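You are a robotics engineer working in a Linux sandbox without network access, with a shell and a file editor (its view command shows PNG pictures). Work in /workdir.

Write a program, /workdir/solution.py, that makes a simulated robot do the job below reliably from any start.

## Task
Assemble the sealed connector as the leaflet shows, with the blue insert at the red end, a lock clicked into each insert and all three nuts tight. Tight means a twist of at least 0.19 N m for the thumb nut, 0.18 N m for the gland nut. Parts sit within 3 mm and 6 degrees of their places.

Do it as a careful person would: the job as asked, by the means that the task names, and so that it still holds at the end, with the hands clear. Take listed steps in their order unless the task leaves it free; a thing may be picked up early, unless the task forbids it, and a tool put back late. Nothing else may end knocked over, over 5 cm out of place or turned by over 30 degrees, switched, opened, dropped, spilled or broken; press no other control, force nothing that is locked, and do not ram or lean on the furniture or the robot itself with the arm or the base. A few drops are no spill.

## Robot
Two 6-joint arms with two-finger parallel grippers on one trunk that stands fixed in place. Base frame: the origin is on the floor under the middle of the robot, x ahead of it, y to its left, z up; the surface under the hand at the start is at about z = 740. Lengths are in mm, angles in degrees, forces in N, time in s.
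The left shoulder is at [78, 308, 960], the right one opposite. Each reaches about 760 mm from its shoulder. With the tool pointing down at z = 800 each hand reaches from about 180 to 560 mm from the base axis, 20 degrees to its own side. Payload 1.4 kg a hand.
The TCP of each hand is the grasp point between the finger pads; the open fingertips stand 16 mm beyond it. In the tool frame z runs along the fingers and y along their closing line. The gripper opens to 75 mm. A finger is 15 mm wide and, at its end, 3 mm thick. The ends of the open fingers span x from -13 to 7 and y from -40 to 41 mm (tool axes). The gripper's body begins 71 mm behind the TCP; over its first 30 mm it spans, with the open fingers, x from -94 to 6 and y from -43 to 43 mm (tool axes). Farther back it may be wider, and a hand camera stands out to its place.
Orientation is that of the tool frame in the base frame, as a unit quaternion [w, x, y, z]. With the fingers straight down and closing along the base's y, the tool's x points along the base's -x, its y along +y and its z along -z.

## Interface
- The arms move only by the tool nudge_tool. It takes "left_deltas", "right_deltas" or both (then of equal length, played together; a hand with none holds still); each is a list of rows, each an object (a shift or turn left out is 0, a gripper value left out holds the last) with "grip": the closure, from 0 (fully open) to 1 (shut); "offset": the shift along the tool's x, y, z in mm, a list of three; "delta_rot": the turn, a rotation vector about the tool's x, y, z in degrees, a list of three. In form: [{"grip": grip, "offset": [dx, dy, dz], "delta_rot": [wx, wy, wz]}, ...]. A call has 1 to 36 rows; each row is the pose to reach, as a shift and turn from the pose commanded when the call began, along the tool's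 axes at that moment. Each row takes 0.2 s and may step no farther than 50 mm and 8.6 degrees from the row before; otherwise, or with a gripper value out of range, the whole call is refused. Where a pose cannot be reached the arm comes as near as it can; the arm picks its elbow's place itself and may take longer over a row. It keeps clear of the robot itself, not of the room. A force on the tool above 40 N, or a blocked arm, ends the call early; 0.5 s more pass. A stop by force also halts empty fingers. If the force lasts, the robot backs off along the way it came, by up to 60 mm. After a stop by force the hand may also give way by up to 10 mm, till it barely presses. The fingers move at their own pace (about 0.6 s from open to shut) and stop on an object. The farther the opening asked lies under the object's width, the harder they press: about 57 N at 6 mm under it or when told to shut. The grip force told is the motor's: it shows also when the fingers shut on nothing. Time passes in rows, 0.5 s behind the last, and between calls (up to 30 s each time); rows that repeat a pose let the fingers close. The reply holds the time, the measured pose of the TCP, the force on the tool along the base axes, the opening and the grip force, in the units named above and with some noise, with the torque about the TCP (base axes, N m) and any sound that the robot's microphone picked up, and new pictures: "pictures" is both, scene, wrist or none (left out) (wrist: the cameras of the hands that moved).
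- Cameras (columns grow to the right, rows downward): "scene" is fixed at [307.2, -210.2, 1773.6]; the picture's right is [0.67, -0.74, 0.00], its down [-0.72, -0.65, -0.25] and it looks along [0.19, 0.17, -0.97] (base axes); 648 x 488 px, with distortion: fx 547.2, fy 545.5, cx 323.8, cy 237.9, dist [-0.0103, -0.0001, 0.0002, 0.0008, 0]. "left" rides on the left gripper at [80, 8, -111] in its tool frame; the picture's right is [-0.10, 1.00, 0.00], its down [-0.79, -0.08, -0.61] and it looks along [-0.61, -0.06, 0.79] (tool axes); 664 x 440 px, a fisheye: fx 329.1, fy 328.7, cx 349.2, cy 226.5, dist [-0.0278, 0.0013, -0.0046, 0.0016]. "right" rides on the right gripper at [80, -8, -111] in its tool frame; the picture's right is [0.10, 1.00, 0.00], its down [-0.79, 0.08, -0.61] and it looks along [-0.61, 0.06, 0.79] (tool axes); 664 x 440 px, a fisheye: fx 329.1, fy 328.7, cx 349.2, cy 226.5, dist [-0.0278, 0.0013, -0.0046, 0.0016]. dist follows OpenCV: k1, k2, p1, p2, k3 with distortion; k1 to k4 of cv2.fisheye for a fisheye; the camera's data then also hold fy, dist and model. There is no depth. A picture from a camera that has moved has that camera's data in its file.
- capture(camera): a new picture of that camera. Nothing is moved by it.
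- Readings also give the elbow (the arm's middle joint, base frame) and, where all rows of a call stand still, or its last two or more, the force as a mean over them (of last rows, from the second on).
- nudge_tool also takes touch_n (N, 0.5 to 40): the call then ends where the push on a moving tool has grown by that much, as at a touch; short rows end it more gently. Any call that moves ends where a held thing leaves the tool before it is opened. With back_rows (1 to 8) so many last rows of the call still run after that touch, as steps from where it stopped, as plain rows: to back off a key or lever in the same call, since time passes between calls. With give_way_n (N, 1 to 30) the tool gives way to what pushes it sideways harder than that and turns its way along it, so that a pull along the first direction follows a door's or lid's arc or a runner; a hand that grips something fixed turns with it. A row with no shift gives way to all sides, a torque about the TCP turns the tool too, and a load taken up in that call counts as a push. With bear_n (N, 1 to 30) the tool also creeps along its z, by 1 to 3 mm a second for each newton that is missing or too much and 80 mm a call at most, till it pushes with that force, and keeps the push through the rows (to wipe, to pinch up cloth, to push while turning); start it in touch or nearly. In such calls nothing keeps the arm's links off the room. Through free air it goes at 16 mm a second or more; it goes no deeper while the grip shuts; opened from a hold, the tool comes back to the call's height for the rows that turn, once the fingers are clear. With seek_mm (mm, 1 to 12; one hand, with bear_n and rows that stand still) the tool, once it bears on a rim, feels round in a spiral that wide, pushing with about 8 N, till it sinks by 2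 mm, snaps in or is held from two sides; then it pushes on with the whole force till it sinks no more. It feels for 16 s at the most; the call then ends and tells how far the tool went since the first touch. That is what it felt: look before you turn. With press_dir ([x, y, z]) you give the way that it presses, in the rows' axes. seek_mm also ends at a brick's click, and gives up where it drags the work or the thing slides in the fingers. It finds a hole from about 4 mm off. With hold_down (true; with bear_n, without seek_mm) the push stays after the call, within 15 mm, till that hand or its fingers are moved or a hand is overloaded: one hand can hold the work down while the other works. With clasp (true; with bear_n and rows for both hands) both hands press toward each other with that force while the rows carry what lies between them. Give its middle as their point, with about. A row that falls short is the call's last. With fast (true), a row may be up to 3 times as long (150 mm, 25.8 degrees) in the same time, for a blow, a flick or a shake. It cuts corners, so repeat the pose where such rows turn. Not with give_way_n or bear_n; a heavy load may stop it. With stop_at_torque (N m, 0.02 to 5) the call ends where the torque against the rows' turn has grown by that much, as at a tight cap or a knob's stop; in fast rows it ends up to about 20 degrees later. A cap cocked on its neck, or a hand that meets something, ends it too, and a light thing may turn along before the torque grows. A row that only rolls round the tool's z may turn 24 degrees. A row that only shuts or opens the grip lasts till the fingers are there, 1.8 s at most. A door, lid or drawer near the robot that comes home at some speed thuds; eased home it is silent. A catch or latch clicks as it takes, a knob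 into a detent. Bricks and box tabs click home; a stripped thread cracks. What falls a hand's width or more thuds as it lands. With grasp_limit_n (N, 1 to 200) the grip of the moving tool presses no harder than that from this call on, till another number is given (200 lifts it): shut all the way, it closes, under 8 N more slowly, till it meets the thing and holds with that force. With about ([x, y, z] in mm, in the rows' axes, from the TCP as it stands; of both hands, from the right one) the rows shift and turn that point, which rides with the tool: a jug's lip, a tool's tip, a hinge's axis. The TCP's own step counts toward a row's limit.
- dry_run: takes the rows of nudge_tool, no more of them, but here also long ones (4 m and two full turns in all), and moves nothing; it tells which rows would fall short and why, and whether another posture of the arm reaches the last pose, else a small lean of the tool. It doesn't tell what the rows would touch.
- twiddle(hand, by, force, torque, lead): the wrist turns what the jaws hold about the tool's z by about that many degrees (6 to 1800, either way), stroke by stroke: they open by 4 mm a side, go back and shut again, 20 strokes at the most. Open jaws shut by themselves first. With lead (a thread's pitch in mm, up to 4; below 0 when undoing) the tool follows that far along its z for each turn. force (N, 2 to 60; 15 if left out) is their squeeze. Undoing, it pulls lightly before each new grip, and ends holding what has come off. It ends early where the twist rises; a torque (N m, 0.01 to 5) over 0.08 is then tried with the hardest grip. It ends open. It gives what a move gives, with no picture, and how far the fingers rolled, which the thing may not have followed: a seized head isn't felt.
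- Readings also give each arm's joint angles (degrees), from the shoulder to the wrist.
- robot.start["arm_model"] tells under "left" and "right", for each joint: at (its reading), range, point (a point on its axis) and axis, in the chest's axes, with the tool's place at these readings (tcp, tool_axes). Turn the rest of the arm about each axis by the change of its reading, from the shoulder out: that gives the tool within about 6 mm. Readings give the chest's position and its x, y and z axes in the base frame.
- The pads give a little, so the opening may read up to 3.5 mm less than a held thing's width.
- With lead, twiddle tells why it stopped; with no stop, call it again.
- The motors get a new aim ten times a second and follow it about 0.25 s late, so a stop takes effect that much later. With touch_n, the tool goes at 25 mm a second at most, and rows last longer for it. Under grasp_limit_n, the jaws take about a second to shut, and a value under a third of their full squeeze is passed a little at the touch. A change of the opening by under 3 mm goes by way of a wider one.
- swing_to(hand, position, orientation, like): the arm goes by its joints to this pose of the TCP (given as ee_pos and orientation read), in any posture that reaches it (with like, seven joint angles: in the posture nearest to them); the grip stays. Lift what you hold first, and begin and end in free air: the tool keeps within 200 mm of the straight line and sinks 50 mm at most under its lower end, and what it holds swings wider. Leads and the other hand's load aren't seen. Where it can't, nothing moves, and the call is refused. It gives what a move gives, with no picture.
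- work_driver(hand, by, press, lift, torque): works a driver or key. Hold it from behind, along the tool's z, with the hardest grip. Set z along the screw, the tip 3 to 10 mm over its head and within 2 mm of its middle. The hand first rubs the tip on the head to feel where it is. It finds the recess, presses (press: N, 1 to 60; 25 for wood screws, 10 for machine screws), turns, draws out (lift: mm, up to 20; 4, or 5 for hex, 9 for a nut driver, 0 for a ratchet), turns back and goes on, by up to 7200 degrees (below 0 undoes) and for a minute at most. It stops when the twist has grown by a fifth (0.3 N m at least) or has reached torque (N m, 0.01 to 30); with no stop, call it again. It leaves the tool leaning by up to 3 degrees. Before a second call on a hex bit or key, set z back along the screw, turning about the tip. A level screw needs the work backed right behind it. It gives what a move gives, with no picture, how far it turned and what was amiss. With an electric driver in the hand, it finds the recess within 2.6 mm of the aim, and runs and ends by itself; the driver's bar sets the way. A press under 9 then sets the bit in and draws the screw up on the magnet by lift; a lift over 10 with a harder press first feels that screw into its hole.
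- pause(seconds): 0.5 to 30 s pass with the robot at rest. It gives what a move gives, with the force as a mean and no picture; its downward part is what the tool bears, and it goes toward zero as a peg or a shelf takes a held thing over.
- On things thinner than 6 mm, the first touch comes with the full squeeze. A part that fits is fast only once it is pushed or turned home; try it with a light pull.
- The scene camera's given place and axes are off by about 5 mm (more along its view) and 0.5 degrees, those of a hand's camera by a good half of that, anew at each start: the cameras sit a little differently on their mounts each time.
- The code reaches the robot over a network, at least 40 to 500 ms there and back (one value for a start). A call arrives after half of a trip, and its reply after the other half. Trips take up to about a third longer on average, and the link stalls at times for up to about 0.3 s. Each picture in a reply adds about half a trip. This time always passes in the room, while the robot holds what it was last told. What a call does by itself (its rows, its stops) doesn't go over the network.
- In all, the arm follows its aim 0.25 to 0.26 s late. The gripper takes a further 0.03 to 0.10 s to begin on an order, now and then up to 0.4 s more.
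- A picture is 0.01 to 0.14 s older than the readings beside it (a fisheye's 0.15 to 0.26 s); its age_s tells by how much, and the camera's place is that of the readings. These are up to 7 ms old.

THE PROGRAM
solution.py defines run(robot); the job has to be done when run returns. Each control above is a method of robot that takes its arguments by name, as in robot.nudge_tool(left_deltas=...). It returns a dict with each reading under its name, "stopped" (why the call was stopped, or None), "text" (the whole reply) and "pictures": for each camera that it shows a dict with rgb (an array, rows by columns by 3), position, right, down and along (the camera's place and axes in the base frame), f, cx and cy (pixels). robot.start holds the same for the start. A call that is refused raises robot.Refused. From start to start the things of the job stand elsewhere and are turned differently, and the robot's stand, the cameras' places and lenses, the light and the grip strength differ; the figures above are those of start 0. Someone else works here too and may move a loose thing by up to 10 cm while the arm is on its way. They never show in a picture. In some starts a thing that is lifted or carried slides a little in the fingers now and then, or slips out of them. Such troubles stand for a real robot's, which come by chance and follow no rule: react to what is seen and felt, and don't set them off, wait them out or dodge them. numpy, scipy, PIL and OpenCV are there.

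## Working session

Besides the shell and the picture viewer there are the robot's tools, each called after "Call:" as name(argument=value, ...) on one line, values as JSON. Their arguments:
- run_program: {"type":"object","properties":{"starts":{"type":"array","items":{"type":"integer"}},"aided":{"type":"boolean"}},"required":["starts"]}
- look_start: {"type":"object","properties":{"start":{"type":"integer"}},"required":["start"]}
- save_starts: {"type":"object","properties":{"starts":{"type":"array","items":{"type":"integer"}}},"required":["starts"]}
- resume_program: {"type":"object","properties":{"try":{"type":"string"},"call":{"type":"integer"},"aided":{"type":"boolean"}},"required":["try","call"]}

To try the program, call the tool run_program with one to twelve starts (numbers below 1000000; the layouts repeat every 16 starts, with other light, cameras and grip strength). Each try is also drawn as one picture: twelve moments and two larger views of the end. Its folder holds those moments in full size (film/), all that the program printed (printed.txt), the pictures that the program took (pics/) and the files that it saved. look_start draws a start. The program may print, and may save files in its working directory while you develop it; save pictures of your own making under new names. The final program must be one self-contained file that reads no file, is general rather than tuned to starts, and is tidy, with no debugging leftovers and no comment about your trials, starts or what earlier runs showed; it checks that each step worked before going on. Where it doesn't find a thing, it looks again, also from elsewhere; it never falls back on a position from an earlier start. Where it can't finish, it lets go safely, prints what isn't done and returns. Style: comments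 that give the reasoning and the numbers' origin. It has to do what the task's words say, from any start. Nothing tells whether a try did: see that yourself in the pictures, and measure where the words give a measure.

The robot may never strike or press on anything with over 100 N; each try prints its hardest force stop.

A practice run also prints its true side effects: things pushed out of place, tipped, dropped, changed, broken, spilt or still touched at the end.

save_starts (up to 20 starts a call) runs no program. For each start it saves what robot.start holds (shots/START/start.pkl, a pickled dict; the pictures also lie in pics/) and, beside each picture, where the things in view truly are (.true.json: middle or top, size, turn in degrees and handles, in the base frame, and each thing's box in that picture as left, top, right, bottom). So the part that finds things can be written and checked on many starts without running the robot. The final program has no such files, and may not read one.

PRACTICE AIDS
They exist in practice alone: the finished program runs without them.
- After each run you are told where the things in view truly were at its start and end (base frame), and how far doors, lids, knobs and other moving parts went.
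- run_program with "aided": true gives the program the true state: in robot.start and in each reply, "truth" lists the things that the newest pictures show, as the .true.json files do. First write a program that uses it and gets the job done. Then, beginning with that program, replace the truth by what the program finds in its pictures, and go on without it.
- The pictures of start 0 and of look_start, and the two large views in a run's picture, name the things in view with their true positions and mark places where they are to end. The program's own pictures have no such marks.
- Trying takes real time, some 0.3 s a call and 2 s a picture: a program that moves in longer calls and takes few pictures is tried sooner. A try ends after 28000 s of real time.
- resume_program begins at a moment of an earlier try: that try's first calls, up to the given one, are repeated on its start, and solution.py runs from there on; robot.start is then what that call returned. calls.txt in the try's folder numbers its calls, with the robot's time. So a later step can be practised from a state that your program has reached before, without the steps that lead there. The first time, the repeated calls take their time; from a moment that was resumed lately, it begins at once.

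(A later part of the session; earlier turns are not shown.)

Call:
run_program(starts=[32,36,19,21,23,24,34,38,43,44,45,47])

```text
start 32: the program ran to its end; ended at 2253 s after 947 calls; force stops 0; side effects: none; picture: runs/033_start32/film.png
truly, at the start (base frame, mm): connector shell middle [583.0, -84.0, 780.0], turned 71.0 degrees; blue contact insert middle [692.0, 17.0, 758.0], turned 180.0 degrees; white contact insert middle [359.0, 72.0, 758.0], turned -51.0 degrees; green contact insert middle [676.0, 118.0, 758.0], turned 74.0 degrees; yellow contact insert middle [388.0, 28.0, 758.0], turned -97.0 degrees; gasket middle [420.0, -117.0, 749.0], turned 16.0 degrees; connector hood middle [522.0, -284.0, 768.0], turned 87.0 degrees; insert lock middle [455.0, 111.0, 757.0], turned 5.0 degrees; insert lock middle [557.0, 209.0, 750.0], turned -104.0 degrees; insert lock middle [547.0, 118.0, 757.0], turned 5.0 degrees; insert lock middle [637.0, 138.0, 744.0], turned -176.0 degrees; thumb nut middle [387.0, -249.0, 747.0], turned 130.0 degrees; thumb nut middle [408.0, -335.0, 747.0], turned -165.0 degrees; gland nut middle [324.0, -277.0, 749.0], turned 158.0 degrees; gasket rest middle [393.0, -100.0, 746.0], turned -102.0 degrees; clothes peg middle [400.0, 330.0, 745.0], turned -10.0 degrees
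truly, at the end (base frame, mm): connector shell middle [433.0, -269.0, 780.0], turned 89.0 degrees; blue contact insert middle [432.0, -305.0, 764.0], turned -91.0 degrees; white contact insert middle [433.0, -281.0, 764.0], turned -91.0 degrees; green contact insert middle [433.0, -257.0, 764.0], turned 89.0 degrees; yellow contact insert middle [434.0, -233.0, 764.0], turned -91.0 degrees; gasket middle [433.0, -270.0, 758.0], turned 89.0 degrees; connector hood middle [433.0, -269.0, 789.0], turned 89.0 degrees; insert lock middle [432.0, -305.0, 782.0], turned -92.0 degrees; insert lock middle [433.0, -257.0, 782.0], turned 89.0 degrees; insert lock middle [433.0, -281.0, 782.0], turned -91.0 degrees; insert lock middle [434.0, -233.0, 782.0], turned -92.0 degrees; thumb nut middle [434.0, -205.0, 814.0], turned 4.0 degrees; thumb nut middle [431.0, -333.0, 814.0], turned 89.0 degrees; gland nut middle [433.0, -269.0, 817.0], turned 165.0 degrees; clothes peg middle [400.0, 330.0, 745.0], turned -10.0 degrees; peg tub middle [400.0, 209.0, 760.0], turned -90.0 degrees
fit the lock: the place for the lock is not free
The connector is assembled and its nuts are tight.

start 36: the program ran to its end; ended at 1817 s after 871 calls; force stops 0; side effects: none; picture: runs/033_start36/film.png
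truly, at the start (base frame, mm): connector shell middle [512.0, -73.0, 780.0], turned 60.0 degrees; blue contact insert middle [535.0, 55.0, 758.0], turned 161.0 degrees; white contact insert middle [495.0, 148.0, 758.0], turned -9.0 degrees; green contact insert middle [603.0, 206.0, 758.0], turned 96.0 degrees; yellow contact insert middle [502.0, 102.0, 758.0], turned 99.0 degrees; gasket middle [369.0, -118.0, 755.0], turned -91.0 degrees; connector hood middle [575.0, -236.0, 768.0], turned -8.0 degrees; insert lock middle [325.0, 255.0, 744.0], turned 95.0 degrees; insert lock middle [531.0, 287.0, 750.0], turned -156.0 degrees; insert lock middle [523.0, 243.0, 744.0], turned -17.0 degrees; insert lock middle [598.0, 155.0, 750.0], turned 93.0 degrees; thumb nut middle [373.0, -130.0, 747.0], turned 152.0 degrees; thumb nut middle [385.0, -205.0, 747.0], turned 180.0 degrees; gland nut middle [290.0, -127.0, 749.0], turned -17.0 degrees; clothes peg middle [350.0, 430.0, 745.0], turned -10.0 degrees; peg tub middle [350.0, 305.0, 760.0], turned -90.0 degrees
truly, at the end (base frame, mm): connector shell middle [307.0, -18.0, 780.0], turned 87.0 degrees; blue contact insert middle [305.0, -54.0, 764.0], turned 87.0 degrees; white contact insert middle [306.0, -30.0, 764.0], turned -93.0 degrees; green contact insert middle [308.0, -6.0, 764.0], turned 87.0 degrees; yellow contact insert middle [309.0, 18.0, 764.0], turned 87.0 degrees; gasket middle [307.0, -18.0, 758.0], turned -93.0 degrees; connector hood middle [307.0, -18.0, 789.0], turned 87.0 degrees; insert lock middle [308.0, -6.0, 782.0], turned 87.0 degrees; insert lock middle [305.0, -54.0, 782.0], turned 87.0 degrees; insert lock middle [309.0, 18.0, 782.0], turned 87.0 degrees; insert lock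 middle [306.0, -30.0, 782.0], turned 88.0 degrees; thumb nut middle [310.0, 46.0, 814.0], turned 152.0 degrees; thumb nut middle [303.0, -82.0, 814.0], turned 160.0 degrees; gland nut middle [307.0, -18.0, 817.0], turned 77.0 degrees; clothes peg middle [350.0, 430.0, 745.0], turned -10.0 degrees; peg tub middle [350.0, 308.0, 760.0], turned -91.0 degrees
fit the white insert: the shell is not where it was
The connector is assembled and its nuts are tight.

start 19: the program ran to its end; ended at 5062 s after 1413 calls; force stops 0; side effects: none; picture: runs/033_start19/film.png
truly, at the start (base frame, mm): connector shell middle [537.0, -47.0, 780.0], turned -149.0 degrees; blue contact insert middle [610.0, 99.0, 758.0], turned -80.0 degrees; white contact insert middle [287.0, 96.0, 758.0], turned 84.0 degrees; green contact insert middle [616.0, 164.0, 758.0], turned 37.0 degrees; yellow contact insert middle [489.0, 138.0, 758.0], turned -110.0 degrees; gasket middle [488.0, 79.0, 742.0], turned -180.0 degrees; connector hood middle [544.0, -193.0, 768.0], turned 178.0 degrees; insert lock middle [273.0, 222.0, 750.0], turned 34.0 degrees; insert lock middle [472.0, 314.0, 750.0], turned 22.0 degrees; insert lock middle [453.0, 273.0, 750.0], turned 89.0 degrees; insert lock middle [607.0, 209.0, 750.0], turned -62.0 degrees; thumb nut middle [409.0, -77.0, 747.0], turned 179.0 degrees; thumb nut middle [342.0, -148.0, 747.0], turned 135.0 degrees; gland nut middle [365.0, -230.0, 749.0], turned -76.0 degrees; clothes peg middle [350.0, 430.0, 745.0], turned -10.0 degrees; gasket rest middle [353.0, -15.0, 746.0], turned -90.0 degrees
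truly, at the end (base frame, mm): connector shell middle [317.0, -171.0, 780.0], turned -83.0 degrees; gasket middle [316.0, -171.0, 758.0], turned -83.0 degrees; connector hood middle [316.0, -171.0, 789.0], turned -83.0 degrees; thumb nut middle [309.0, -107.0, 814.0], turned 160.0 degrees; thumb nut middle [324.0, -234.0, 814.0], turned 74.0 degrees; gland nut middle [415.0, -166.0, 749.0], turned -83.0 degrees; clothes peg middle [350.0, 430.0, 745.0], turned -10.0 degrees; peg tub middle [350.0, 305.0, 760.0], turned -90.0 degrees; orange t-shirt middle [548.0, 547.0, 766.0], its own corners (two of the hem, then the upper outer ends) [[567.0, 546.0, 741.0], [515.0, 589.0, 741.0], [482.0, 616.0, 745.0], [635.0, 501.0, 741.0]], the middle of its top edge [508.0, 655.0, 741.0], 24% lying open; lock rack middle [460.0, 207.0, 748.0], turned -90.0 degrees
fit the gland nut: no good grip on the gland nut was found
fit the gland nut: no good grip on the gland nut was found
fit the gland nut: no good grip on the gland nut was found
fit the gland nut: no good grip on the gland nut was found
fit the gland nut: no good grip on the gland nut was found
fit the gland nut: no good grip on the gland nut was found
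fit the gland nut: no good grip on the gland nut was found
fit the gland nut: no good grip on the gland nut was found
Not done: fit the gland nut; tighten the gland nut

start 21: the program ran to its end; ended at 1697 s after 863 calls; force stops 0; side effects: none; picture: runs/033_start21/film.png
truly, at the start (base frame, mm): connector shell middle [529.0, -42.0, 780.0], turned 11.0 degrees; blue contact insert middle [582.0, 51.0, 758.0], turned -28.0 degrees; white contact insert middle [379.0, 157.0, 758.0], turned -172.0 degrees; green contact insert middle [600.0, 114.0, 758.0], turned 163.0 degrees; yellow contact insert middle [451.0, 165.0, 758.0], turned -3.0 degrees; gasket middle [345.0, 35.0, 754.0], turned -91.0 degrees; connector hood middle [568.0, -149.0, 768.0], turned 7.0 degrees; insert lock middle [505.0, 187.0, 750.0], turned -170.0 degrees; insert lock middle [505.0, 274.0, 757.0], turned -6.0 degrees; insert lock middle [551.0, 269.0, 757.0], turned -6.0 degrees; insert lock middle [509.0, 120.0, 750.0], turned 95.0 degrees; thumb nut middle [418.0, -133.0, 747.0], turned 96.0 degrees; thumb nut middle [336.0, -206.0, 747.0], turned 66.0 degrees; gland nut middle [277.0, -16.0, 749.0], turned -42.0 degrees; clothes peg middle [350.0, 480.0, 745.0], turned -10.0 degrees; peg tub middle [350.0, 355.0, 760.0], turned -90.0 degrees
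truly, at the end (base frame, mm): connector shell middle [388.0, -99.0, 780.0], turned 8.0 degrees; blue contact insert middle [352.0, -105.0, 764.0], turned -172.0 degrees; white contact insert middle [376.0, -101.0, 764.0], turned 9.0 degrees; green contact insert middle [400.0, -97.0, 764.0], turned 8.0 degrees; yellow contact insert middle [424.0, -94.0, 764.0], turned -172.0 degrees; gasket middle [387.0, -100.0, 758.0], turned -171.0 degrees; connector hood middle [388.0, -100.0, 789.0], turned 9.0 degrees; insert lock middle [352.0, -105.0, 782.0], turned -171.0 degrees; insert lock middle [400.0, -97.0, 782.0], turned 8.0 degrees; insert lock middle [424.0, -94.0, 782.0], turned -171.0 degrees; insert lock middle [376.0, -101.0, 782.0], turned -171.0 degrees; thumb nut middle [325.0, -109.0, 814.0], turned 76.0 degrees; thumb nut middle [451.0, -90.0, 814.0], turned -34.0 degrees; gland nut middle [388.0, -100.0, 817.0], turned -115.0 degrees; peg tub middle [350.0, 355.0, 760.0], turned -90.0 degrees; clothes peg middle [350.0, 480.0, 745.0], turned -10.0 degrees
fit the lock: the lock does not go in
The connector is assembled and its nuts are tight.

start 23: the program ran to its end; ended at 1691 s after 830 calls; force stops 0; side effects: none; picture: runs/033_start23/film.png
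truly, at the start (base frame, mm): connector shell middle [480.0, -15.0, 780.0], turned -90.0 degrees; blue contact insert middle [559.0, 34.0, 758.0], turned -78.0 degrees; white contact insert middle [531.0, 121.0, 758.0], turned 69.0 degrees; green contact insert middle [554.0, 172.0, 758.0], turned 38.0 degrees; yellow contact insert middle [368.0, 108.0, 758.0], turned -13.0 degrees; gasket middle [294.0, -8.0, 749.0], turned 107.0 degrees; connector hood middle [553.0, -192.0, 768.0], turned -168.0 degrees; insert lock middle [290.0, 124.0, 750.0], turned 140.0 degrees; insert lock middle [440.0, 128.0, 750.0], turned 110.0 degrees; insert lock middle [440.0, 222.0, 757.0], turned 3.0 degrees; insert lock middle [630.0, 175.0, 750.0], turned -122.0 degrees; thumb nut middle [381.0, -155.0, 747.0], turned -85.0 degrees; thumb nut middle [305.0, -144.0, 747.0], turned -140.0 degrees; gland nut middle [291.0, -241.0, 749.0], turned 149.0 degrees; gasket rest middle [353.0, -15.0, 746.0], turned -90.0 degrees; clothes peg middle [350.0, 430.0, 745.0], turned -10.0 degrees
truly, at the end (base frame, mm): connector shell middle [423.0, -157.0, 780.0], turned -116.0 degrees; blue contact insert middle [439.0, -124.0, 764.0], turned 64.0 degrees; white contact insert middle [428.0, -146.0, 764.0], turned 64.0 degrees; green contact insert middle [418.0, -168.0, 764.0], turned 64.0 degrees; yellow contact insert middle [407.0, -189.0, 764.0], turned -116.0 degrees; gasket middle [423.0, -157.0, 758.0], turned 64.0 degrees; connector hood middle [423.0, -156.0, 789.0], turned -116.0 degrees; insert lock middle [439.0, -124.0, 782.0], turned 65.0 degrees; insert lock middle [428.0, -146.0, 782.0], turned -116.0 degrees; insert lock middle [407.0, -189.0, 782.0], turned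 -115.0 degrees; insert lock middle [418.0, -168.0, 782.0], turned -116.0 degrees; thumb nut middle [395.0, -214.0, 814.0], turned 27.0 degrees; thumb nut middle [451.0, -99.0, 814.0], turned 119.0 degrees; gland nut middle [423.0, -156.0, 817.0], turned -140.0 degrees; clothes peg middle [350.0, 430.0, 745.0], turned -10.0 degrees; peg tub middle [350.0, 305.0, 760.0], turned -90.0 degrees
The connector is assembled and its nuts are tight.

start 24: the program ran to its end; ended at 1741 s after 750 calls; force stops 0; side effects: none; picture: runs/033_start24/film.png
truly, at the start (base frame, mm): connector shell middle [545.0, -8.0, 780.0], turned 1.0 degrees; blue contact insert middle [496.0, 111.0, 758.0], turned -90.0 degrees; white contact insert middle [411.0, 98.0, 758.0], turned -149.0 degrees; green contact insert middle [513.0, 152.0, 758.0], turned -122.0 degrees; yellow contact insert middle [505.0, 61.0, 758.0], turned -19.0 degrees; gasket middle [284.0, 66.0, 742.0], turned 91.0 degrees; connector hood middle [526.0, -120.0, 768.0], turned 28.0 degrees; insert lock middle [373.0, 143.0, 750.0], turned 93.0 degrees; insert lock middle [402.0, 200.0, 750.0], turned -144.0 degrees; insert lock middle [515.0, 202.0, 750.0], turned -24.0 degrees; insert lock middle [627.0, 246.0, 750.0], turned -169.0 degrees; thumb nut middle [413.0, -94.0, 747.0], turned -116.0 degrees; thumb nut middle [414.0, -4.0, 747.0], turned -55.0 degrees; gland nut middle [384.0, -148.0, 749.0], turned -97.0 degrees; gasket rest middle [353.0, 35.0, 746.0], turned -90.0 degrees; lock rack middle [460.0, 257.0, 748.0], turned -90.0 degrees
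truly, at the end (base frame, mm): connector shell middle [360.0, -120.0, 780.0], turned -46.0 degrees; blue contact insert middle [335.0, -94.0, 764.0], turned -46.0 degrees; white contact insert middle [352.0, -111.0, 764.0], turned 134.0 degrees; green contact insert middle [369.0, -129.0, 764.0], turned 134.0 degrees; yellow contact insert middle [385.0, -146.0, 764.0], turned 134.0 degrees; gasket middle [360.0, -121.0, 758.0], turned -46.0 degrees; connector hood middle [359.0, -120.0, 789.0], turned -46.0 degrees; insert lock middle [335.0, -94.0, 782.0], turned 134.0 degrees; insert lock middle [352.0, -111.0, 782.0], turned 134.0 degrees; insert lock middle [369.0, -129.0, 782.0], turned -47.0 degrees; insert lock middle [385.0, -146.0, 782.0], turned 134.0 degrees; thumb nut middle [316.0, -74.0, 814.0], turned -117.0 degrees; thumb nut middle [404.0, -166.0, 814.0], turned -92.0 degrees; gland nut middle [359.0, -120.0, 817.0], turned 139.0 degrees; peg tub middle [350.0, 355.0, 760.0], turned -90.0 degrees; clothes peg middle [350.0, 480.0, 745.0], turned -10.0 degrees
The connector is assembled and its nuts are tight.

start 34: the program ran to its end; ended at 1802 s after 843 calls; force stops 0; side effects: none; picture: runs/033_start34/film.png
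truly, at the start (base frame, mm): connector shell middle [533.0, -62.0, 780.0], turned 0.0 degrees; blue contact insert middle [501.0, 39.0, 758.0], turned -90.0 degrees; white contact insert middle [326.0, 2.0, 758.0], turned 19.0 degrees; green contact insert middle [550.0, 41.0, 758.0], turned -20.0 degrees; yellow contact insert middle [447.0, 49.0, 758.0], turned 9.0 degrees; gasket middle [366.0, -119.0, 754.0], turned 102.0 degrees; connector hood middle [542.0, -286.0, 768.0], turned 168.0 degrees; insert lock middle [391.0, 107.0, 757.0], turned 0.0 degrees; insert lock middle [352.0, 58.0, 750.0], turned -90.0 degrees; insert lock middle [483.0, 107.0, 757.0], turned 0.0 degrees; insert lock middle [605.0, 76.0, 750.0], turned -177.0 degrees; thumb nut middle [293.0, -170.0, 747.0], turned -168.0 degrees; thumb nut middle [292.0, -343.0, 747.0], turned -35.0 degrees; gland nut middle [323.0, -269.0, 749.0], turned 28.0 degrees; clothes peg middle [350.0, 330.0, 745.0], turned -10.0 degrees; gasket rest middle [353.0, -115.0, 746.0], turned -90.0 degrees
truly, at the end (base frame, mm): connector shell middle [447.0, -135.0, 780.0], turned 99.0 degrees; blue contact insert middle [454.0, -171.0, 764.0], turned -80.0 degrees; white contact insert middle [450.0, -147.0, 764.0], turned 99.0 degrees; green contact insert middle [446.0, -123.0, 764.0], turned -80.0 degrees; gasket middle [447.0, -136.0, 758.0], turned 99.0 degrees; connector hood middle [447.0, -136.0, 789.0], turned -81.0 degrees; insert lock middle [454.0, -171.0, 782.0], turned -81.0 degrees; insert lock middle [441.0, -100.0, 782.0], turned -80.0 degrees; insert lock middle [450.0, -147.0, 782.0], turned 100.0 degrees; thumb nut middle [458.0, -198.0, 814.0], turned 13.0 degrees; thumb nut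 middle [437.0, -72.0, 814.0], turned 1.0 degrees; gland nut middle [447.0, -136.0, 817.0], turned -22.0 degrees; clothes peg middle [350.0, 330.0, 745.0], turned -10.0 degrees; peg tub middle [350.0, 205.0, 760.0], turned -90.0 degrees; orange t-shirt middle [547.0, 447.0, 766.0], its own corners (two of the hem, then the upper outer ends) [[567.0, 446.0, 741.0], [515.0, 489.0, 741.0], [482.0, 516.0, 745.0], [635.0, 401.0, 741.0]], the middle of its top edge [508.0, 555.0, 741.0], 24% lying open; gasket rest middle [354.0, -115.0, 746.0], turned -90.0 degrees
The connector is assembled and its nuts are tight.

start 38: the program ran to its end; ended at 1728 s after 801 calls; force stops 0; side effects: none; picture: runs/033_start38/film.png
truly, at the start (base frame, mm): connector shell middle [554.0, -58.0, 780.0], turned -148.0 degrees; blue contact insert middle [509.0, 53.0, 758.0], turned 32.0 degrees; white contact insert middle [353.0, 47.0, 758.0], turned 5.0 degrees; green contact insert middle [570.0, 70.0, 758.0], turned -101.0 degrees; yellow contact insert middle [414.0, 86.0, 758.0], turned -62.0 degrees; gasket middle [331.0, -131.0, 750.0], turned 16.0 degrees; connector hood middle [564.0, -204.0, 768.0], turned 19.0 degrees; insert lock middle [296.0, 76.0, 750.0], turned 22.0 degrees; insert lock middle [453.0, 239.0, 750.0], turned 173.0 degrees; insert lock middle [483.0, 157.0, 757.0], turned 0.0 degrees; insert lock middle [480.0, 106.0, 750.0], turned 43.0 degrees; thumb nut middle [426.0, -56.0, 747.0], turned -86.0 degrees; thumb nut middle [400.0, -229.0, 747.0], turned -118.0 degrees; gland nut middle [321.0, -244.0, 749.0], turned -82.0 degrees; gasket rest middle [351.0, -74.0, 746.0], turned -92.0 degrees; clothes peg middle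 [350.0, 380.0, 745.0], turned -10.0 degrees
truly, at the end (base frame, mm): connector shell middle [437.0, -219.0, 780.0], turned -111.0 degrees; gasket middle [438.0, -219.0, 758.0], turned 69.0 degrees; connector hood middle [438.0, -220.0, 789.0], turned 69.0 degrees; insert lock middle [424.0, -253.0, 782.0], turned 69.0 degrees; thumb nut middle [460.0, -160.0, 814.0], turned -135.0 degrees; thumb nut middle [414.0, -279.0, 814.0], turned -169.0 degrees; gland nut middle [438.0, -220.0, 817.0], turned 139.0 degrees; clothes peg middle [350.0, 380.0, 745.0], turned -10.0 degrees; peg tub middle [350.0, 255.0, 760.0], turned -90.0 degrees; orange t-shirt middle [548.0, 497.0, 766.0], its own corners (two of the hem, then the upper outer ends) [[567.0, 496.0, 741.0], [515.0, 539.0, 741.0], [482.0, 566.0, 745.0], [635.0, 451.0, 741.0]], the middle of its top edge [508.0, 605.0, 741.0], 24% lying open; lock rack middle [460.0, 158.0, 748.0], turned -90.0 degrees; gasket rest middle [352.0, -75.0, 746.0], turned -92.0 degrees
The connector is assembled and its nuts are tight.

start 43: the program ran to its end; ended at 1638 s after 798 calls; force stops 0; side effects: none; picture: runs/033_start43/film.png
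truly, at the start (base frame, mm): connector shell middle [479.0, -82.0, 780.0], turned -106.0 degrees; blue contact insert middle [432.0, 88.0, 758.0], turned 2.0 degrees; white contact insert middle [239.0, 23.0, 758.0], turned -139.0 degrees; green contact insert middle [524.0, 49.0, 758.0], turned 40.0 degrees; yellow contact insert middle [310.0, 47.0, 758.0], turned 172.0 degrees; gasket middle [353.0, -121.0, 754.0], turned -69.0 degrees; connector hood middle [488.0, -253.0, 768.0], turned 1.0 degrees; insert lock middle [361.0, 54.0, 750.0], turned 97.0 degrees; insert lock middle [300.0, 105.0, 750.0], turned -35.0 degrees; insert lock middle [526.0, 96.0, 750.0], turned -60.0 degrees; insert lock middle [460.0, 231.0, 750.0], turned 152.0 degrees; thumb nut middle [234.0, -125.0, 747.0], turned 169.0 degrees; thumb nut middle [244.0, -202.0, 747.0], turned 10.0 degrees; gland nut middle [283.0, -261.0, 749.0], turned 147.0 degrees; lock rack middle [410.0, 157.0, 748.0], turned -90.0 degrees; peg tub middle [300.0, 255.0, 760.0], turned -90.0 degrees
truly, at the end (base frame, mm): connector shell middle [441.0, -125.0, 780.0], turned -78.0 degrees; blue contact insert middle [434.0, -89.0, 764.0], turned 102.0 degrees; white contact insert middle [439.0, -113.0, 764.0], turned 102.0 degrees; green contact insert middle [444.0, -136.0, 764.0], turned -78.0 degrees; yellow contact insert middle [449.0, -160.0, 764.0], turned -78.0 degrees; gasket middle [442.0, -125.0, 758.0], turned -78.0 degrees; connector hood middle [441.0, -125.0, 789.0], turned 102.0 degrees; insert lock middle [434.0, -89.0, 782.0], turned 103.0 degrees; insert lock middle [439.0, -113.0, 782.0], turned -78.0 degrees; insert lock middle [444.0, -136.0, 782.0], turned -78.0 degrees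; insert lock middle [449.0, -160.0, 782.0], turned -77.0 degrees; thumb nut middle [454.0, -187.0, 814.0], turned 89.0 degrees; thumb nut middle [428.0, -62.0, 814.0], turned -28.0 degrees; gland nut middle [441.0, -125.0, 817.0], turned -3.0 degrees; clothes peg middle [300.0, 380.0, 745.0], turned -10.0 degrees; peg tub middle [300.0, 255.0, 760.0], turned -90.0 degrees
fit the green insert: the fingers did not close on the green insert
fit the thumb nut: the thumb nut stands 9 mm too high
The connector is assembled and its nuts are tight.

start 44: the program ran to its end; ended at 1627 s after 816 calls; force stops 0; side effects: none; picture: runs/033_start44/film.png
truly, at the start (base frame, mm): connector shell middle [577.0, -58.0, 780.0], turned -60.0 degrees; blue contact insert middle [605.0, 62.0, 758.0], turned -96.0 degrees; white contact insert middle [377.0, 44.0, 758.0], turned -128.0 degrees; green contact insert middle [473.0, 7.0, 758.0], turned 18.0 degrees; yellow contact insert middle [506.0, 79.0, 758.0], turned -131.0 degrees; gasket middle [391.0, -108.0, 749.0], turned 54.0 degrees; connector hood middle [566.0, -239.0, 768.0], turned 9.0 degrees; insert lock middle [356.0, 97.0, 750.0], turned -131.0 degrees; insert lock middle [573.0, 208.0, 750.0], turned 24.0 degrees; insert lock middle [515.0, 215.0, 750.0], turned -156.0 degrees; insert lock middle [631.0, 105.0, 750.0], turned 12.0 degrees; thumb nut middle [443.0, -278.0, 747.0], turned 77.0 degrees; thumb nut middle [325.0, -287.0, 747.0], turned -123.0 degrees; gland nut middle [277.0, -187.0, 749.0], turned -135.0 degrees; gasket rest middle [353.0, -65.0, 746.0], turned -90.0 degrees; clothes peg middle [350.0, 380.0, 745.0], turned -10.0 degrees
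truly, at the end (base frame, mm): connector shell middle [438.0, -175.0, 780.0], turned -141.0 degrees; blue contact insert middle [467.0, -152.0, 764.0], turned -141.0 degrees; white contact insert middle [448.0, -167.0, 764.0], turned -141.0 degrees; green contact insert middle [429.0, -182.0, 764.0], turned 39.0 degrees; gasket middle [439.0, -175.0, 758.0], turned 39.0 degrees; connector hood middle [439.0, -174.0, 789.0], turned 39.0 degrees; insert lock middle [467.0, -152.0, 782.0], turned -140.0 degrees; insert lock middle [448.0, -167.0, 782.0], turned 39.0 degrees; insert lock middle [410.0, -197.0, 782.0], turned -140.0 degrees; thumb nut middle [488.0, -134.0, 814.0], turned 14.0 degrees; thumb nut middle [388.0, -215.0, 814.0], turned 144.0 degrees; gland nut middle [439.0, -174.0, 817.0], turned 97.0 degrees; clothes peg middle [350.0, 380.0, 745.0], turned -10.0 degrees; peg tub middle [350.0, 255.0, 760.0], turned -90.0 degrees; orange t-shirt middle [548.0, 497.0, 766.0], its own corners (two of the hem, then the upper outer ends) [[567.0, 496.0, 741.0], [515.0, 539.0, 741.0], [482.0, 566.0, 745.0], [635.0, 451.0, 741.0]], the middle of its top edge [508.0, 605.0, 741.0], 24% lying open; lock rack middle [460.0, 157.0, 748.0], turned -90.0 degrees
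fit the gasket: the gasket stands 3 mm too high
The connector is assembled and its nuts are tight.

start 45: the program ran to its end; ended at 1754 s after 830 calls; force stops 0; side effects: none; picture: runs/033_start45/film.png
truly, at the start (base frame, mm): connector shell middle [489.0, 25.0, 780.0], turned -93.0 degrees; blue contact insert middle [614.0, 89.0, 758.0], turned 22.0 degrees; white contact insert middle [325.0, 163.0, 758.0], turned 128.0 degrees; green contact insert middle [560.0, 31.0, 758.0], turned 40.0 degrees; yellow contact insert middle [433.0, 205.0, 758.0], turned -82.0 degrees; gasket middle [339.0, 18.0, 753.0], turned 49.0 degrees; connector hood middle [615.0, -122.0, 768.0], turned 84.0 degrees; insert lock middle [307.0, 217.0, 750.0], turned -123.0 degrees; insert lock middle [325.0, 258.0, 750.0], turned -155.0 degrees; insert lock middle [383.0, 199.0, 750.0], turned -4.0 degrees; insert lock middle [486.0, 313.0, 750.0], turned 73.0 degrees; thumb nut middle [410.0, -75.0, 747.0], turned -124.0 degrees; thumb nut middle [454.0, -178.0, 747.0], turned 65.0 degrees; gland nut middle [333.0, -131.0, 749.0], turned 166.0 degrees; gasket rest middle [353.0, 35.0, 746.0], turned -90.0 degrees; lock rack middle [460.0, 257.0, 748.0], turned -90.0 degrees
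truly, at the end (base frame, mm): connector shell middle [305.0, -102.0, 780.0], turned -62.0 degrees; blue contact insert middle [288.0, -70.0, 764.0], turned -62.0 degrees; white contact insert middle [300.0, -91.0, 764.0], turned -62.0 degrees; green contact insert middle [311.0, -113.0, 764.0], turned 118.0 degrees; yellow contact insert middle [322.0, -134.0, 764.0], turned -62.0 degrees; gasket middle [305.0, -103.0, 758.0], turned 118.0 degrees; connector hood middle [305.0, -103.0, 789.0], turned 118.0 degrees; insert lock middle [288.0, -70.0, 782.0], turned 117.0 degrees; insert lock middle [323.0, -134.0, 782.0], turned 118.0 degrees; insert lock middle [311.0, -113.0, 782.0], turned -62.0 degrees; insert lock middle [300.0, -91.0, 782.0], turned -62.0 degrees; thumb nut middle [336.0, -159.0, 814.0], turned -116.0 degrees; thumb nut middle [275.0, -46.0, 814.0], turned 109.0 degrees; gland nut middle [305.0, -103.0, 817.0], turned 60.0 degrees; peg tub middle [350.0, 355.0, 760.0], turned -90.0 degrees; clothes peg middle [350.0, 480.0, 745.0], turned -10.0 degrees
fit the gasket: the gasket stands 4 mm too high
fit the thumb nut: the shell is not where it was
The connector is assembled and its nuts are tight.

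start 47: the program ran to its end; ended at 1997 s after 896 calls; force stops 0; side effects: none; picture: runs/033_start47/film.png
truly, at the start (base frame, mm): connector shell middle [487.0, -56.0, 780.0], turned 72.0 degrees; blue contact insert middle [466.0, 78.0, 758.0], turned -111.0 degrees; white contact insert middle [342.0, 158.0, 758.0], turned -47.0 degrees; green contact insert middle [587.0, 90.0, 758.0], turned -19.0 degrees; yellow contact insert middle [463.0, 138.0, 758.0], turned 40.0 degrees; gasket middle [326.0, 46.0, 745.0], turned 16.0 degrees; connector hood middle [634.0, -29.0, 768.0], turned 62.0 degrees; insert lock middle [289.0, 158.0, 750.0], turned -4.0 degrees; insert lock middle [367.0, 208.0, 750.0], turned -31.0 degrees; insert lock middle [512.0, 195.0, 757.0], turned -2.0 degrees; insert lock middle [520.0, 344.0, 750.0], turned 134.0 degrees; thumb nut middle [373.0, -121.0, 747.0], turned 12.0 degrees; thumb nut middle [358.0, -212.0, 747.0], turned 176.0 degrees; gland nut middle [295.0, -156.0, 749.0], turned 27.0 degrees; gasket rest middle [353.0, -15.0, 746.0], turned -90.0 degrees; peg tub middle [350.0, 305.0, 760.0], turned -90.0 degrees
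truly, at the end (base frame, mm): connector shell middle [440.0, -165.0, 780.0], turned 98.0 degrees; gasket middle [440.0, -166.0, 758.0], turned 98.0 degrees; connector hood middle [441.0, -166.0, 789.0], turned 98.0 degrees; thumb nut middle [431.0, -102.0, 814.0], turned -36.0 degrees; thumb nut middle [450.0, -228.0, 814.0], turned 141.0 degrees; gland nut middle [441.0, -166.0, 817.0], turned -127.0 degrees; clothes peg middle [350.0, 430.0, 745.0], turned -10.0 degrees; peg tub middle [350.0, 305.0, 760.0], turned -90.0 degrees; orange t-shirt middle [548.0, 547.0, 766.0], its own corners (two of the hem, then the upper outer ends) [[567.0, 546.0, 741.0], [515.0, 589.0, 741.0], [482.0, 616.0, 745.0], [635.0, 501.0, 741.0]], the middle of its top edge [508.0, 655.0, 741.0], 24% lying open; lock rack middle [489.0, 195.0, 748.0], turned -93.0 degrees
The connector is assembled and its nuts are tight.
```

```bash
cd /workdir/runs; ls 033_start19 | head -20; for s in 32 36 19 21 23 24 34 38 43 44 45 47; do echo "== $s"; cat 033_start$s/printed.txt | tail -15 | cut -c1-250; done
```

```text
calls.txt
film
film.png
out.txt
pics
printed.txt
solution.py
start.pkl
states.pkl
views.pkl
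== 32
fit the lock: the place for the lock is not free
The connector is assembled and its nuts are tight.
== 36
fit the white insert: the shell is not where it was
The connector is assembled and its nuts are tight.
== 19
fit the gland nut: no good grip on the gland nut was found
fit the gland nut: no good grip on the gland nut was found
fit the gland nut: no good grip on the gland nut was found
fit the gland nut: no good grip on the gland nut was found
fit the gland nut: no good grip on the gland nut was found
fit the gland nut: no good grip on the gland nut was found
fit the gland nut: no good grip on the gland nut was found
fit the gland nut: no good grip on the gland nut was found
Not done: fit the gland nut; tighten the gland nut
== 21
fit the lock: the lock does not go in
The connector is assembled and its nuts are tight.
== 23
The connector is assembled and its nuts are tight.
== 24
The connector is assembled and its nuts are tight.
== 34
The connector is assembled and its nuts are tight.
== 38
The connector is assembled and its nuts are tight.
== 43
fit the green insert: the fingers did not close on the green insert
fit the thumb nut: the thumb nut stands 9 mm too high
The connector is assembled and its nuts are tight.
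== 44
fit the gasket: the gasket stands 3 mm too high
The connector is assembled and its nuts are tight.
== 45
fit the gasket: the gasket stands 4 mm too high
fit the thumb nut: the shell is not where it was
The connector is assembled and its nuts are tight.
== 47
The connector is assembled and its nuts are tight.
```

```bash
cd /workdir/src; cat k_job.py
```

```text
# ---------------------------------------------------------------- fitting
# The arms are good to about 1 mm, but inserts and locks have 0.3 mm of play. So they go in as a
# person would put them in blind: one corner first, slid into the hole's corner, then set upright.
# half: half widths of the body; nose: length of the narrower tip; depth: how far it goes in;
# tilt and margin: lean, and distance from the walls at first, along x and y; dip: first depth.
Entry = collections.namedtuple("Entry", "half nose depth tilt margin dip")
INSERT_ENTRY = Entry((9.42, 14.89), 2.6, 20.0, (16, 12), (2.0, 2.0), 4.0)
LOCK_ENTRY = Entry((2.4, 9.7), 2.0, 10.5, (18, 12), (1.6, 2.0), 2.5)
PUSH, HARD_PUSH = 15.0, 28.0   # N: a lock mostly takes at 5 N; calls stop at 40
# start: height of a nut's foot over its seat where its thread takes; firm: the twist to read, in N m.
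# A thumb nut's twist rises by 0.01 N m a degree. The gland nut's rises to 0.22, and then it is home.
# The readings err by up to 0.15 N m, hence the margins over the 0.19 and 0.18 that are asked for.
Thread = collections.namedtuple("Thread", "start pitch firm")
THREADS = {THUMB_NUT: Thread(6.0, 1.0, 0.35), GLAND_NUT: Thread(5.0, 1.5, 0.48)}
STROKE = 156.0   # degrees of a stroke: the wrist rolls 236 in all, the rest is for tightening


def cornered(entry, side, beyond, z, lean_x=1.0, lean_y=1.0):
    """A plug's pose from its hole's rim, with its leading corner beyond the hole's by that much."""
    corner = np.multiply(side, entry.half)
    return (shift(*corner + np.multiply(side, beyond), z) @ turn(-side[1] * entry.tilt[1] * lean_y, 0, 0)
            @ turn(0, side[0] * entry.tilt[0] * lean_x, 0) @ shift(*-corner, -entry.nose))


def settle(arm, T, **options):
    """Friction leaves each joint short; coming to T always from the same side makes that repeat."""
    q, run_up = arm.joints(T)[0], np.array([1, -1, -1, 1, 1.2, 1.5])
    arm.aim, start = arm.reading, arm.place_of(q + run_up)
    arm.follow(arm.arc(arm.pose, start, 15) + [start, arm.place_of(q + run_up / 2), T, T], **options)


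class Job(Carrier):
    proud = 0.0   # how far the nut that was put on last still stands over its seat

    def assemble(self):
        """Returns what is left undone."""
        tasks = [("find the parts", self.survey)]
        for kind, seat in STEPS:
            if kind is GASKET:
                tasks.append(("click the locks home", self.latch))
            tasks.append((f"fit the {kind.name}", functools.partial(self.fit, kind, seat)))
            if kind in THREADS:
                tasks.append((f"tighten the {kind.name}", functools.partial(self.screw, kind, seat)))
        while tasks and self.persist(*tasks[0], 8, self.recover):
            del tasks[0]
        self.persist("set down what is held", self.free_hand, 3)
        self.persist("let go", lambda: self.hold and self.release(HOVER), 2)
        for arm in self.arms:
            self.persist(f"withdraw the {arm.side} arm", functools.partial(self.park, arm), 2)
        return [name for name, _ in tasks]

    def persist(self, name, task, attempts, recover=None):
        for attempt in range(attempts):
            try:
                if attempt and recover and self.main:
                    recover()
                log('TASK', name, attempt)  # DBG
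                task()
                return True
            except (Setback, ValueError, self.arms[0].robot.Refused) as trouble:
                print(f"{name}: {trouble}")
                log('SETBACK', name, trouble, traceback.format_exc() if not isinstance(trouble, Setback) else '')  # DBG
                snapshot(self)  # DBG
        return False

    def recover(self):
        if self.hold and self.hold.part.kind.name in (SHELL.name, HOOD.name):   # too large to look past
            self.free_hand()
        for view in self.look(self.hold.arm if self.hold else self.main, self.shell.pose[:3, 3], 250):
            self.confirm(self.shell, view)
        self.free_hand()

    def astray(self, kind, seat):
        """The parts that an earlier attempt has left over a seat."""
        return [part for part in self.parts
                if part.kind is kind and norm((part.pose - self.shell.pose @ seat)[:2, 3]) < 12]

    def fit(self, kind, seat):
        loose, plug = THREADS[kind].start if kind in THREADS else 0, kind in dict(PLUGS)
        part, views = next((part for part in self.astray(kind, seat) if not part.doubted), None), []
        if part:   # it gets a second look before it is taken out again
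            part.doubted = True
        else:
            self.fetch(kind, seat)
            part = self.hold.part
            (self.plug if plug else self.thread)(seat)
            part.pose, part.doubted = self.hold.place, False
            views = [self.release(90 if kind in dict(COVERS) else 35)]
        proud = self.inspect(views, kind, seat, loose)
        if plug and proud > 1.5:
            proud = self.inspect([self.press(kind, seat)], kind, seat)
        if proud > loose + 2.5:
            part.pose = self.shell.pose @ raised(seat, proud)
            raise Setback(f"the {kind.name} stands {proud:.0f} mm too high")
        if kind is THUMB_NUT and proud < -2:   # only so does it slide down the thread, rim first
            part.pose = self.shell.pose @ seat @ kind.rests[1]
            raise Setback(f"the {kind.name} is upside down")
        self.parts.remove(part)
        self.proud = loose
        if not loose:
            self.join(kind, seat)

    def latch(self):
        """While fewer locks have been heard to take than there are, each in turn is pressed."""
        seats = [seat for kind, seat in PLUGS if kind is LOCK]
        for seat in seats:
            if sum(arm.clicks for arm in self.arms) < len(seats):
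                self.see_shell(self.press(LOCK, seat))

    def join(self, kind, seat):
        whole = self.shell.kind = copy.copy(self.shell.kind)
        whole.shape, whole.tint, whole.holds = whole.shape + kind.shape.at(seat), MIXED, SHELL.holds[:3]

    def fetch(self, kind, seat):
        """Take a part so that it can go to its seat; one that lies badly is first set down elsewhere."""
        for detours in range(10):
            astray = self.astray(kind, seat)
            if not astray and kind not in (HOOD, THUMB_NUT, GLAND_NUT):
                self.bring_shell()
            if not any(part.kind is kind for part in self.parts):
                self.parts.append(self.hunt(kind))
            choices = [(part, self.picks(part)) for part in astray or self.parts if part.kind is kind]
            part, picks, move = min(((*choice, self.fitting(kind, seat, choice[1])) for choice in choices),
                                    key=lambda choice: (choice[2].cost, choice[1][0][0] if choice[1] else math.inf))
            if move.cost > 20 and not astray and self.hardship(part) > self.hardship(part, self.shell) + 15:
                self.stage(self.shell, self.parts)   # the connector keeps the hand from the part
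                continue
            detour = self.staging(part, picks) if move.cost > 8 else move
            direct = move.cost <= detour.cost + 8 + 3 * detours
            if self.pick(part, move if direct else detour):
                if direct:
                    self.hold.pose = self.hold.pose @ turn(0, 0, heading(self.shell.pose) - heading(move.goal))
                    return
                self.put(detour.goal)
        raise Setback(f"no good grip on the {kind.name} was found")

    def fitting(self, kind, seat, picks):
        """The cheapest way straight to the seat. Plugs want an upright hand across their length."""
        shell, plug = self.shell, kind in dict(PLUGS)

        def surcharge(grip, goal):
            if min(self.leeway(goal @ grip.pose, width) for width in (grip.width + 2, grip.opening)) < 0.3:
                return math.inf
            return (max(0, grip.pitch - (10 if plug else 25)) / 4) ** 2 + 40 * plug * grip.rank

        goals = [shell.pose @ seat @ turn(0, 0, yaw) for yaw in kind.turns]
        return cheapest(picks, {arm: [(4 * (arm is not self.main), goal) for goal in goals] for arm in self.arms},
                        surcharge)

    def leeway(self, T, opening, load=np.zeros((0, 3))):
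        """How far the hand at T keeps from the connector, whose studs could pass between its points."""
        T = inv(self.shell.pose) @ T
        studs = apply(inv(T), [(x, 0, STUD_TOP) for x in STUDS])
        return min(self.shell.kind.shape.distance(apply(T, np.vstack([hand_skin(opening), load]))).min(),
                   (fingers(opening) + PALM + CAMERA).distance(studs).min() - 5)

    def see_shell(self, view, others=Shape(), added=Shape()):
        level = on_table(*self.shell.pose[:2, 3], heading(self.shell.pose))
        fits = []
        for slide in (4, 9):   # it slides on the table when a plug is pushed into a corner
            fits.append(locate(view, self.shell.kind.shape + added, level,
                               [slide, slide, 2.5, 0.7, 0.7, slide / 2], others=others))
            log('SHELL', round(fits[-1].score, 2), fits[-1].seen, untwist(inv(self.shell.pose) @ fits[-1].pose).round(1), self.shell.pose[:2, 3].round(), round(heading(self.shell.pose)))  # DBG
            if fits[-1].score > 0.65:   # a fit that is one wall off can reach 0.6
                break
        best = max(fits, key=lambda fit: fit.score)
        if best.score < 0.5:
            raise Setback("the shell is not where it was")
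        self.shell.pose = best.pose

    def measure(self):
        """Part and shell in one picture: the arm's errors drop out of the way from one to the other."""
        view = self.hold.arm.picture()
        self.watch(view)
        self.see_shell(view, self.load(self.hold.arm).at(view.hand))

    def inspect(self, views, kind, seat, likely=0.0):
        """How far a part stands over its seat. Where the pictures given leave doubt, more are taken."""
        shell = self.shell
        more = (view for yaw in (50, -50) for view in self.look(self.main, (shell.pose @ seat)[:3, 3], 200, yaw))
        for view in itertools.chain(views, more):
            with contextlib.suppress(Setback):   # the part may hide the shell, so both are first fitted as one
                self.see_shell(view, added=kind.shape.at(raised(seat, likely)))
                fit = max((Fit([view], kind.shape, shell.pose @ raised(seat, height), [0.3, 0.3, 3, 0.7, 0.7, 0.5],
                               axes=shell.pose[:3, :3], others=shell.shape, windows=(3.5, 2.5, 2, 1.5))
                           for height in range(0, 18, 3)), key=lambda fit: fit.score)
                log('INSPECT', kind.name, round(fit.score, 2), fit.seen, untwist(inv(shell.pose @ seat) @ fit.pose).round(1), truth(view, Part(kind, fit.pose)))  # DBG
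                if fit.score > 0.5:
                    return (inv(shell.pose @ seat) @ fit.pose)[2, 3]
        raise Setback(f"the {kind.name} is not at its seat")

    def plug(self, seat):
        hold, arm, kind = self.hold, self.hold.arm, self.hold.part.kind
        entry = LOCK_ENTRY if kind is LOCK else INSERT_ENTRY
        rim, inside, body = raised(seat, entry.depth), -np.array(entry.margin), kind.shape.skin(4)

        def tool(side, *how):
            return hold.tool(self.shell.pose @ rim @ cornered(entry, side, *how))

        def place():
            """Of the plug's tip, from the middle of the hole's rim."""
            return (inv(self.shell.pose @ rim) @ hold.place)[:3, 3]

        def awkward(side):
            T = tool(side, inside, -entry.dip)
            home = apply(inv(self.shell.pose), self.home)[:2]   # the shell is dragged toward the corner
            leeway = self.leeway(T, arm.opening + 1, apply(hold.pose, body[body[:, 2] > 12]))
            return strain(arm, T, 25) - side @ home / 20 + 99 * (leeway < 1)

        def enter(side, dip):
            """Dip the corner, slide it into the hole's, and stand up about one wall, then the other."""
            # The aim goes 7 to 9 mm beyond the walls, which takes the 2 to 3 N that friction eats.
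            shares = (0.8, 0.6, 0.4, 0.2, 0, -0.15, -0.15)
            moves = ([tool(side, inside, z) for z in np.linspace(4, -dip, 5)[1:]]
                     + [tool(side, inside + (7 - inside) * min(1, i / 7), -dip) for i in range(1, 9)],
                     [tool(side, (9 - 2 * k, 7), k - dip - 1, k, 1) for k in shares[:-1]],
                     [tool(side, (7 + 2 * k, 9 - 2 * k), k - dip - 2, -0.1, k) for k in shares])
            if not all(map(arm.follow, moves)):
                return False
            before = self.shell.pose
            self.shell.pose = before @ shift(*place()[:2], 0)   # the shell has slid along
            arm.follow([tool(side, (2, 2), -dip - 2, 0, 0)] + [tool(side, (0, 0), -dip - 3, 0, 0)] * 2)
            log('ENTER', side, [round(awkward(s), 1) for s in sides], dip, round(place()[2] + entry.nose, 1), (inv(before) @ self.shell.pose)[:2, 3].round(1), arm.force.round(1))  # DBG
            if place()[2] + entry.nose < -dip - 1:
                return True
            self.shell.pose = between(before, self.shell.pose, 0.25)   # or the plug has, over the rim
            return False

        sides = sorted(np.array([(1, 1), (1, -1), (-1, 1), (-1, -1)]), key=awkward)
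        best, other = sides[0], sides[1 if awkward(sides[1]) < 20 else 0]
        self.travel(arm, tool(best, inside, 18))
        for side, deeper in zip((best, best, other, best, other, best), itertools.cycle((0, 1.5, 2.5))):
            arm.line(tool(side, inside, 14), look=True)
            self.measure()
            settle(arm, tool(side, inside, 5), look=True)
            self.measure()
            settle(arm, tool(side, inside, 4))
            dip, clicks = entry.dip + deeper, arm.clicks
            if enter(side, dip):
                T, sink = tool(side, (0, 0), -dip - 3, 0, 0), max(0, entry.depth - entry.nose - dip - 7)
                arm.follow([raised(T, -z) for z in np.linspace(0, sink, 4)[1:]])
                sink = bear(arm, T, PUSH, sink, sink + 20)
                if kind is LOCK and arm.clicks <= clicks:
                    bear(arm, T, HARD_PUSH - 5, sink, sink + 6)
                log('PUSHED', round(place()[2] + entry.depth, 1), arm.force.round(1), [a.clicks for a in self.arms])  # DBG
                if kind is not LOCK or arm.clicks > clicks or place()[2] > -entry.depth - 7:
                    return   # a lock that sinks too far without a click has missed its slot
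            arm.line(raised(arm.pose, 16 - place()[2]), pace=5)
        raise Setback(f"the {kind.name} does not go in")

    def press(self, kind, seat):
        """Push a plug home with the shut fingertips. Returns a picture."""
        arm, top = self.main, self.shell.pose @ raised(seat, kind.size[2] + 16)
        yaws = range(0, 360, 90 if kind is LOCK else 180)   # lengthwise the tips would enter an insert's slot
        T = min((top @ frame(downward(yaw)) @ shift(-PAD[0], 0, 0) for yaw in yaws),
                key=lambda T: strain(arm, T, 40) + 99 * (self.leeway(raised(T, 8), 0) < 4))
        self.travel(arm, raised(T, 25), opening=0)
        arm.line(raised(T, 15), pace=5)
        bear(arm, raised(T, 15), HARD_PUSH, most=36)
        log('PRESSED', untwist(inv(T) @ arm.pose).round(1), arm.force.round(1), [a.clicks for a in self.arms])  # DBG
        arm.follow([raised(T, 5), raised(T, 15)])
        arm.line(raised(T, 30), opening=50, rest=2, look=True)
        return arm.picture()

    def thread(self, seat):
        """Lower the held part over the studs or the hood's neck, where it has about 1 mm of play."""
        hold, arm, kind = self.hold, self.hold.arm, self.hold.part.kind
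        top = COVERS[1][1][2, 3] + HOOD.size[2] if kind is GLAND_NUT else STUD_TOP
        end = seat[2, 3] - 3 + (THREADS[kind].start if kind in THREADS else 0)

        def tool(z, y=0):
            return hold.tool(self.shell.pose @ shift(seat[0, 3], y, z))

        def place():
            return (inv(self.shell.pose) @ hold.place)[:3, 3] - [seat[0, 3], 0, 0]

        def sight():
            if kind is HOOD:   # it hides the shell under it, so look from either side and take the mean
                seen = []
                for y in [y for y in (65, -65) if arm.slack(tool(top + 20, y)) > 2] or [0]:
                    self.travel(arm, tool(top + 20, y), look=True)
                    self.measure()
                    seen.append(self.shell.pose)
                self.shell.pose = between(seen[0], seen[-1], 0.5)
                self.travel(arm, tool(top + 20))
                settle(arm, tool(top + 4))
            else:
                self.travel(arm, tool(top + 18), look=True)
                self.measure()
                settle(arm, tool(top + 4), look=True)
                self.measure()

        for attempt in range(8):
            sight()
            # What looking leaves of the errors repeats, so later attempts go round the place seen.
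            self.shell.pose = self.shell.pose @ shift(*rot(0, 0, 137.5 * attempt) @ [1.2 * (attempt > 1), 0, 0])
            for _ in range(3):
                settle(arm, tool(top + 4))
                if norm(place()[:2]) < 0.7:
                    break
            aim = top + 4
            while aim > end and (place()[2] < aim + 2.3 or arm.force[2] < 2):
                step = min(aim - end, 12 if end + 12 < aim < 58 else 3)   # the studs thicken at about 67
                aim -= step
                arm.follow([tool(aim + step / 2), tool(aim), tool(aim)])
                log('DOWN', round(aim, 1), place().round(1), arm.force.round(1))  # DBG
            if hold.firm and place()[2] > end + 5.5:
                arm.seek(7 if attempt % 2 else 4)
                log('SEEK', attempt, place().round(1), arm.force.round(1))  # DBG
            if hold.firm and place()[2] < end + 5.5:
                self.shell.pose = self.shell.pose @ shift(*place()[:2], 0)   # it slides along
                return
            arm.line(raised(arm.pose, top + 20 - place()[2]), pace=8)
            if not hold.firm:
                break
        raise Setback(f"the {kind.name} does not go down")

    def screw(self, kind, seat):
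        """Turn a nut down stroke by stroke and tighten it.

        The hand bears on the nut meanwhile, so that the table's friction holds the connector still.
        """
        arm, opening, thread = self.main, kind.size[0] + 14, THREADS[kind]

        def upright(shell, yaw):
            return shell @ raised(seat, self.proud + kind.floor + 17) @ frame(downward(yaw))

        def follow_shell():
            self.see_shell(arm.picture(), added=kind.shape.at(raised(seat, self.proud)))

        first = min(range(0, 360, 2), key=lambda yaw: abs(arm.joints(upright(self.shell.pose, yaw))[0][5] + 100))
        # What calibration leaves of the arm's errors changes with the roll, so look at three rolls.
        seen = []
        for share in (1, 0.5, 0):
            T = raised(upright(self.shell.pose, first - STROKE * share), 14)
            if seen:
                arm.aim = arm.reading
                arm.follow(arm.arc(arm.pose, T), look=True)
            else:
                self.travel(arm, T, opening=opening, look=True)
            follow_shell()
            seen.append(self.shell.pose @ seat)
        drift = np.polyfit((1, 0.5, 0), [untwist(inv(seen[-1]) @ pose) for pose in seen], 2)

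        def tool(share):
            error = seat @ twist([share * share, share, 0] @ drift) @ inv(seat)
            return upright(self.shell.pose @ error, first - STROKE * share)

        def turned():
            angle = first - heading(inv(self.shell.pose) @ arm.pose @ frame(downward(0).T))
            return ((angle + 60) % 360 - 60) / STROKE

        arm.line(tool(0), pace=7)
        sink, tight = 0.0, False
        for _ in range(round(1.5 * 360 * thread.start / thread.pitch / STROKE)):
            arm.line(tool(0), opening=opening)
            arm.follow([tool(0)], opening=0)
            if abs(arm.opening - kind.size[0] + 1.5) > 3.5:
                arm.stay(1, opening=opening)
                raise Setback(f"the fingers did not close on the {kind.name}")
            sink = max(0, sink - 2)
            arm.follow([raised(tool(0), -sink * share) for share in (0.5, 1, 1)])
            sink = bear(arm, tool(0), 13, sink)
            rows = 36 if self.proud < thread.pitch else 20   # slowly near the end, as a stop takes effect late
            free = arm.send([raised(tool(share), -sink - 0.5 * share) for share in np.arange(1, rows + 1) / rows],
                            stop_at_torque=0.15)
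            log('STROKE', round(self.proud, 1), sink, round(turned(), 2), arm.force.round(1), arm.torque, arm.opening)  # DBG
            tight = not free and self.tighten(tool, turned(), sink, thread.firm)
            share = turned()
            arm.follow([arm.pose, tool(share)])
            arm.follow([tool(share)], opening=opening)
            self.proud = max(0, self.proud - thread.pitch * share * STROKE / 360)
            arm.send([tool(back) for back in np.linspace(share, 0, 12)[1:]] + [tool(0)], fast=True, look=True)
            if tight:
                break
            follow_shell()
        if not tight or self.inspect([arm.picture()], kind, seat, self.proud) > 2:
            raise Setback(f"the {kind.name} does not get tight at its seat")
        self.join(kind, seat)

    def tighten(self, tool, share, sink, firm):
        """On from the first resistance in small steps, bearing down harder, till the twist is firm.

        As a second proof the nut has to go on by 26 degrees, unless it is plainly home before.
        """
        arm, twists = self.main, [0.0]
        arm.follow([raised(tool(share), -sink)] * 2)
        sink = bear(arm, tool(share), 25, sink, 24)
        for angle in range(2, 90, 2):
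            T = tool(share + angle / STROKE)
            if arm.slack(T) < 1 or not arm.follow([raised(T, -sink)] * 2):
                break
            twists.append(arm.torque)
            if twists[-1] > 0.55 or angle >= 26 and min(twists[-2:]) > firm:
                log('TIGHTEN', round(share, 2), angle, arm.force.round(1), twists[1:])  # DBG
                return True
        log('TIGHTEN no', round(share, 2), arm.force.round(1), twists[1:])  # DBG
        return False


def run(robot):
    robot = Spy(robot)  # DBG
    undone = Job(robot).assemble()
    print("Not done: " + "; ".join(undone) if undone else "The connector is assembled and its nuts are tight.")
    log('END', undone)  # DBG
```

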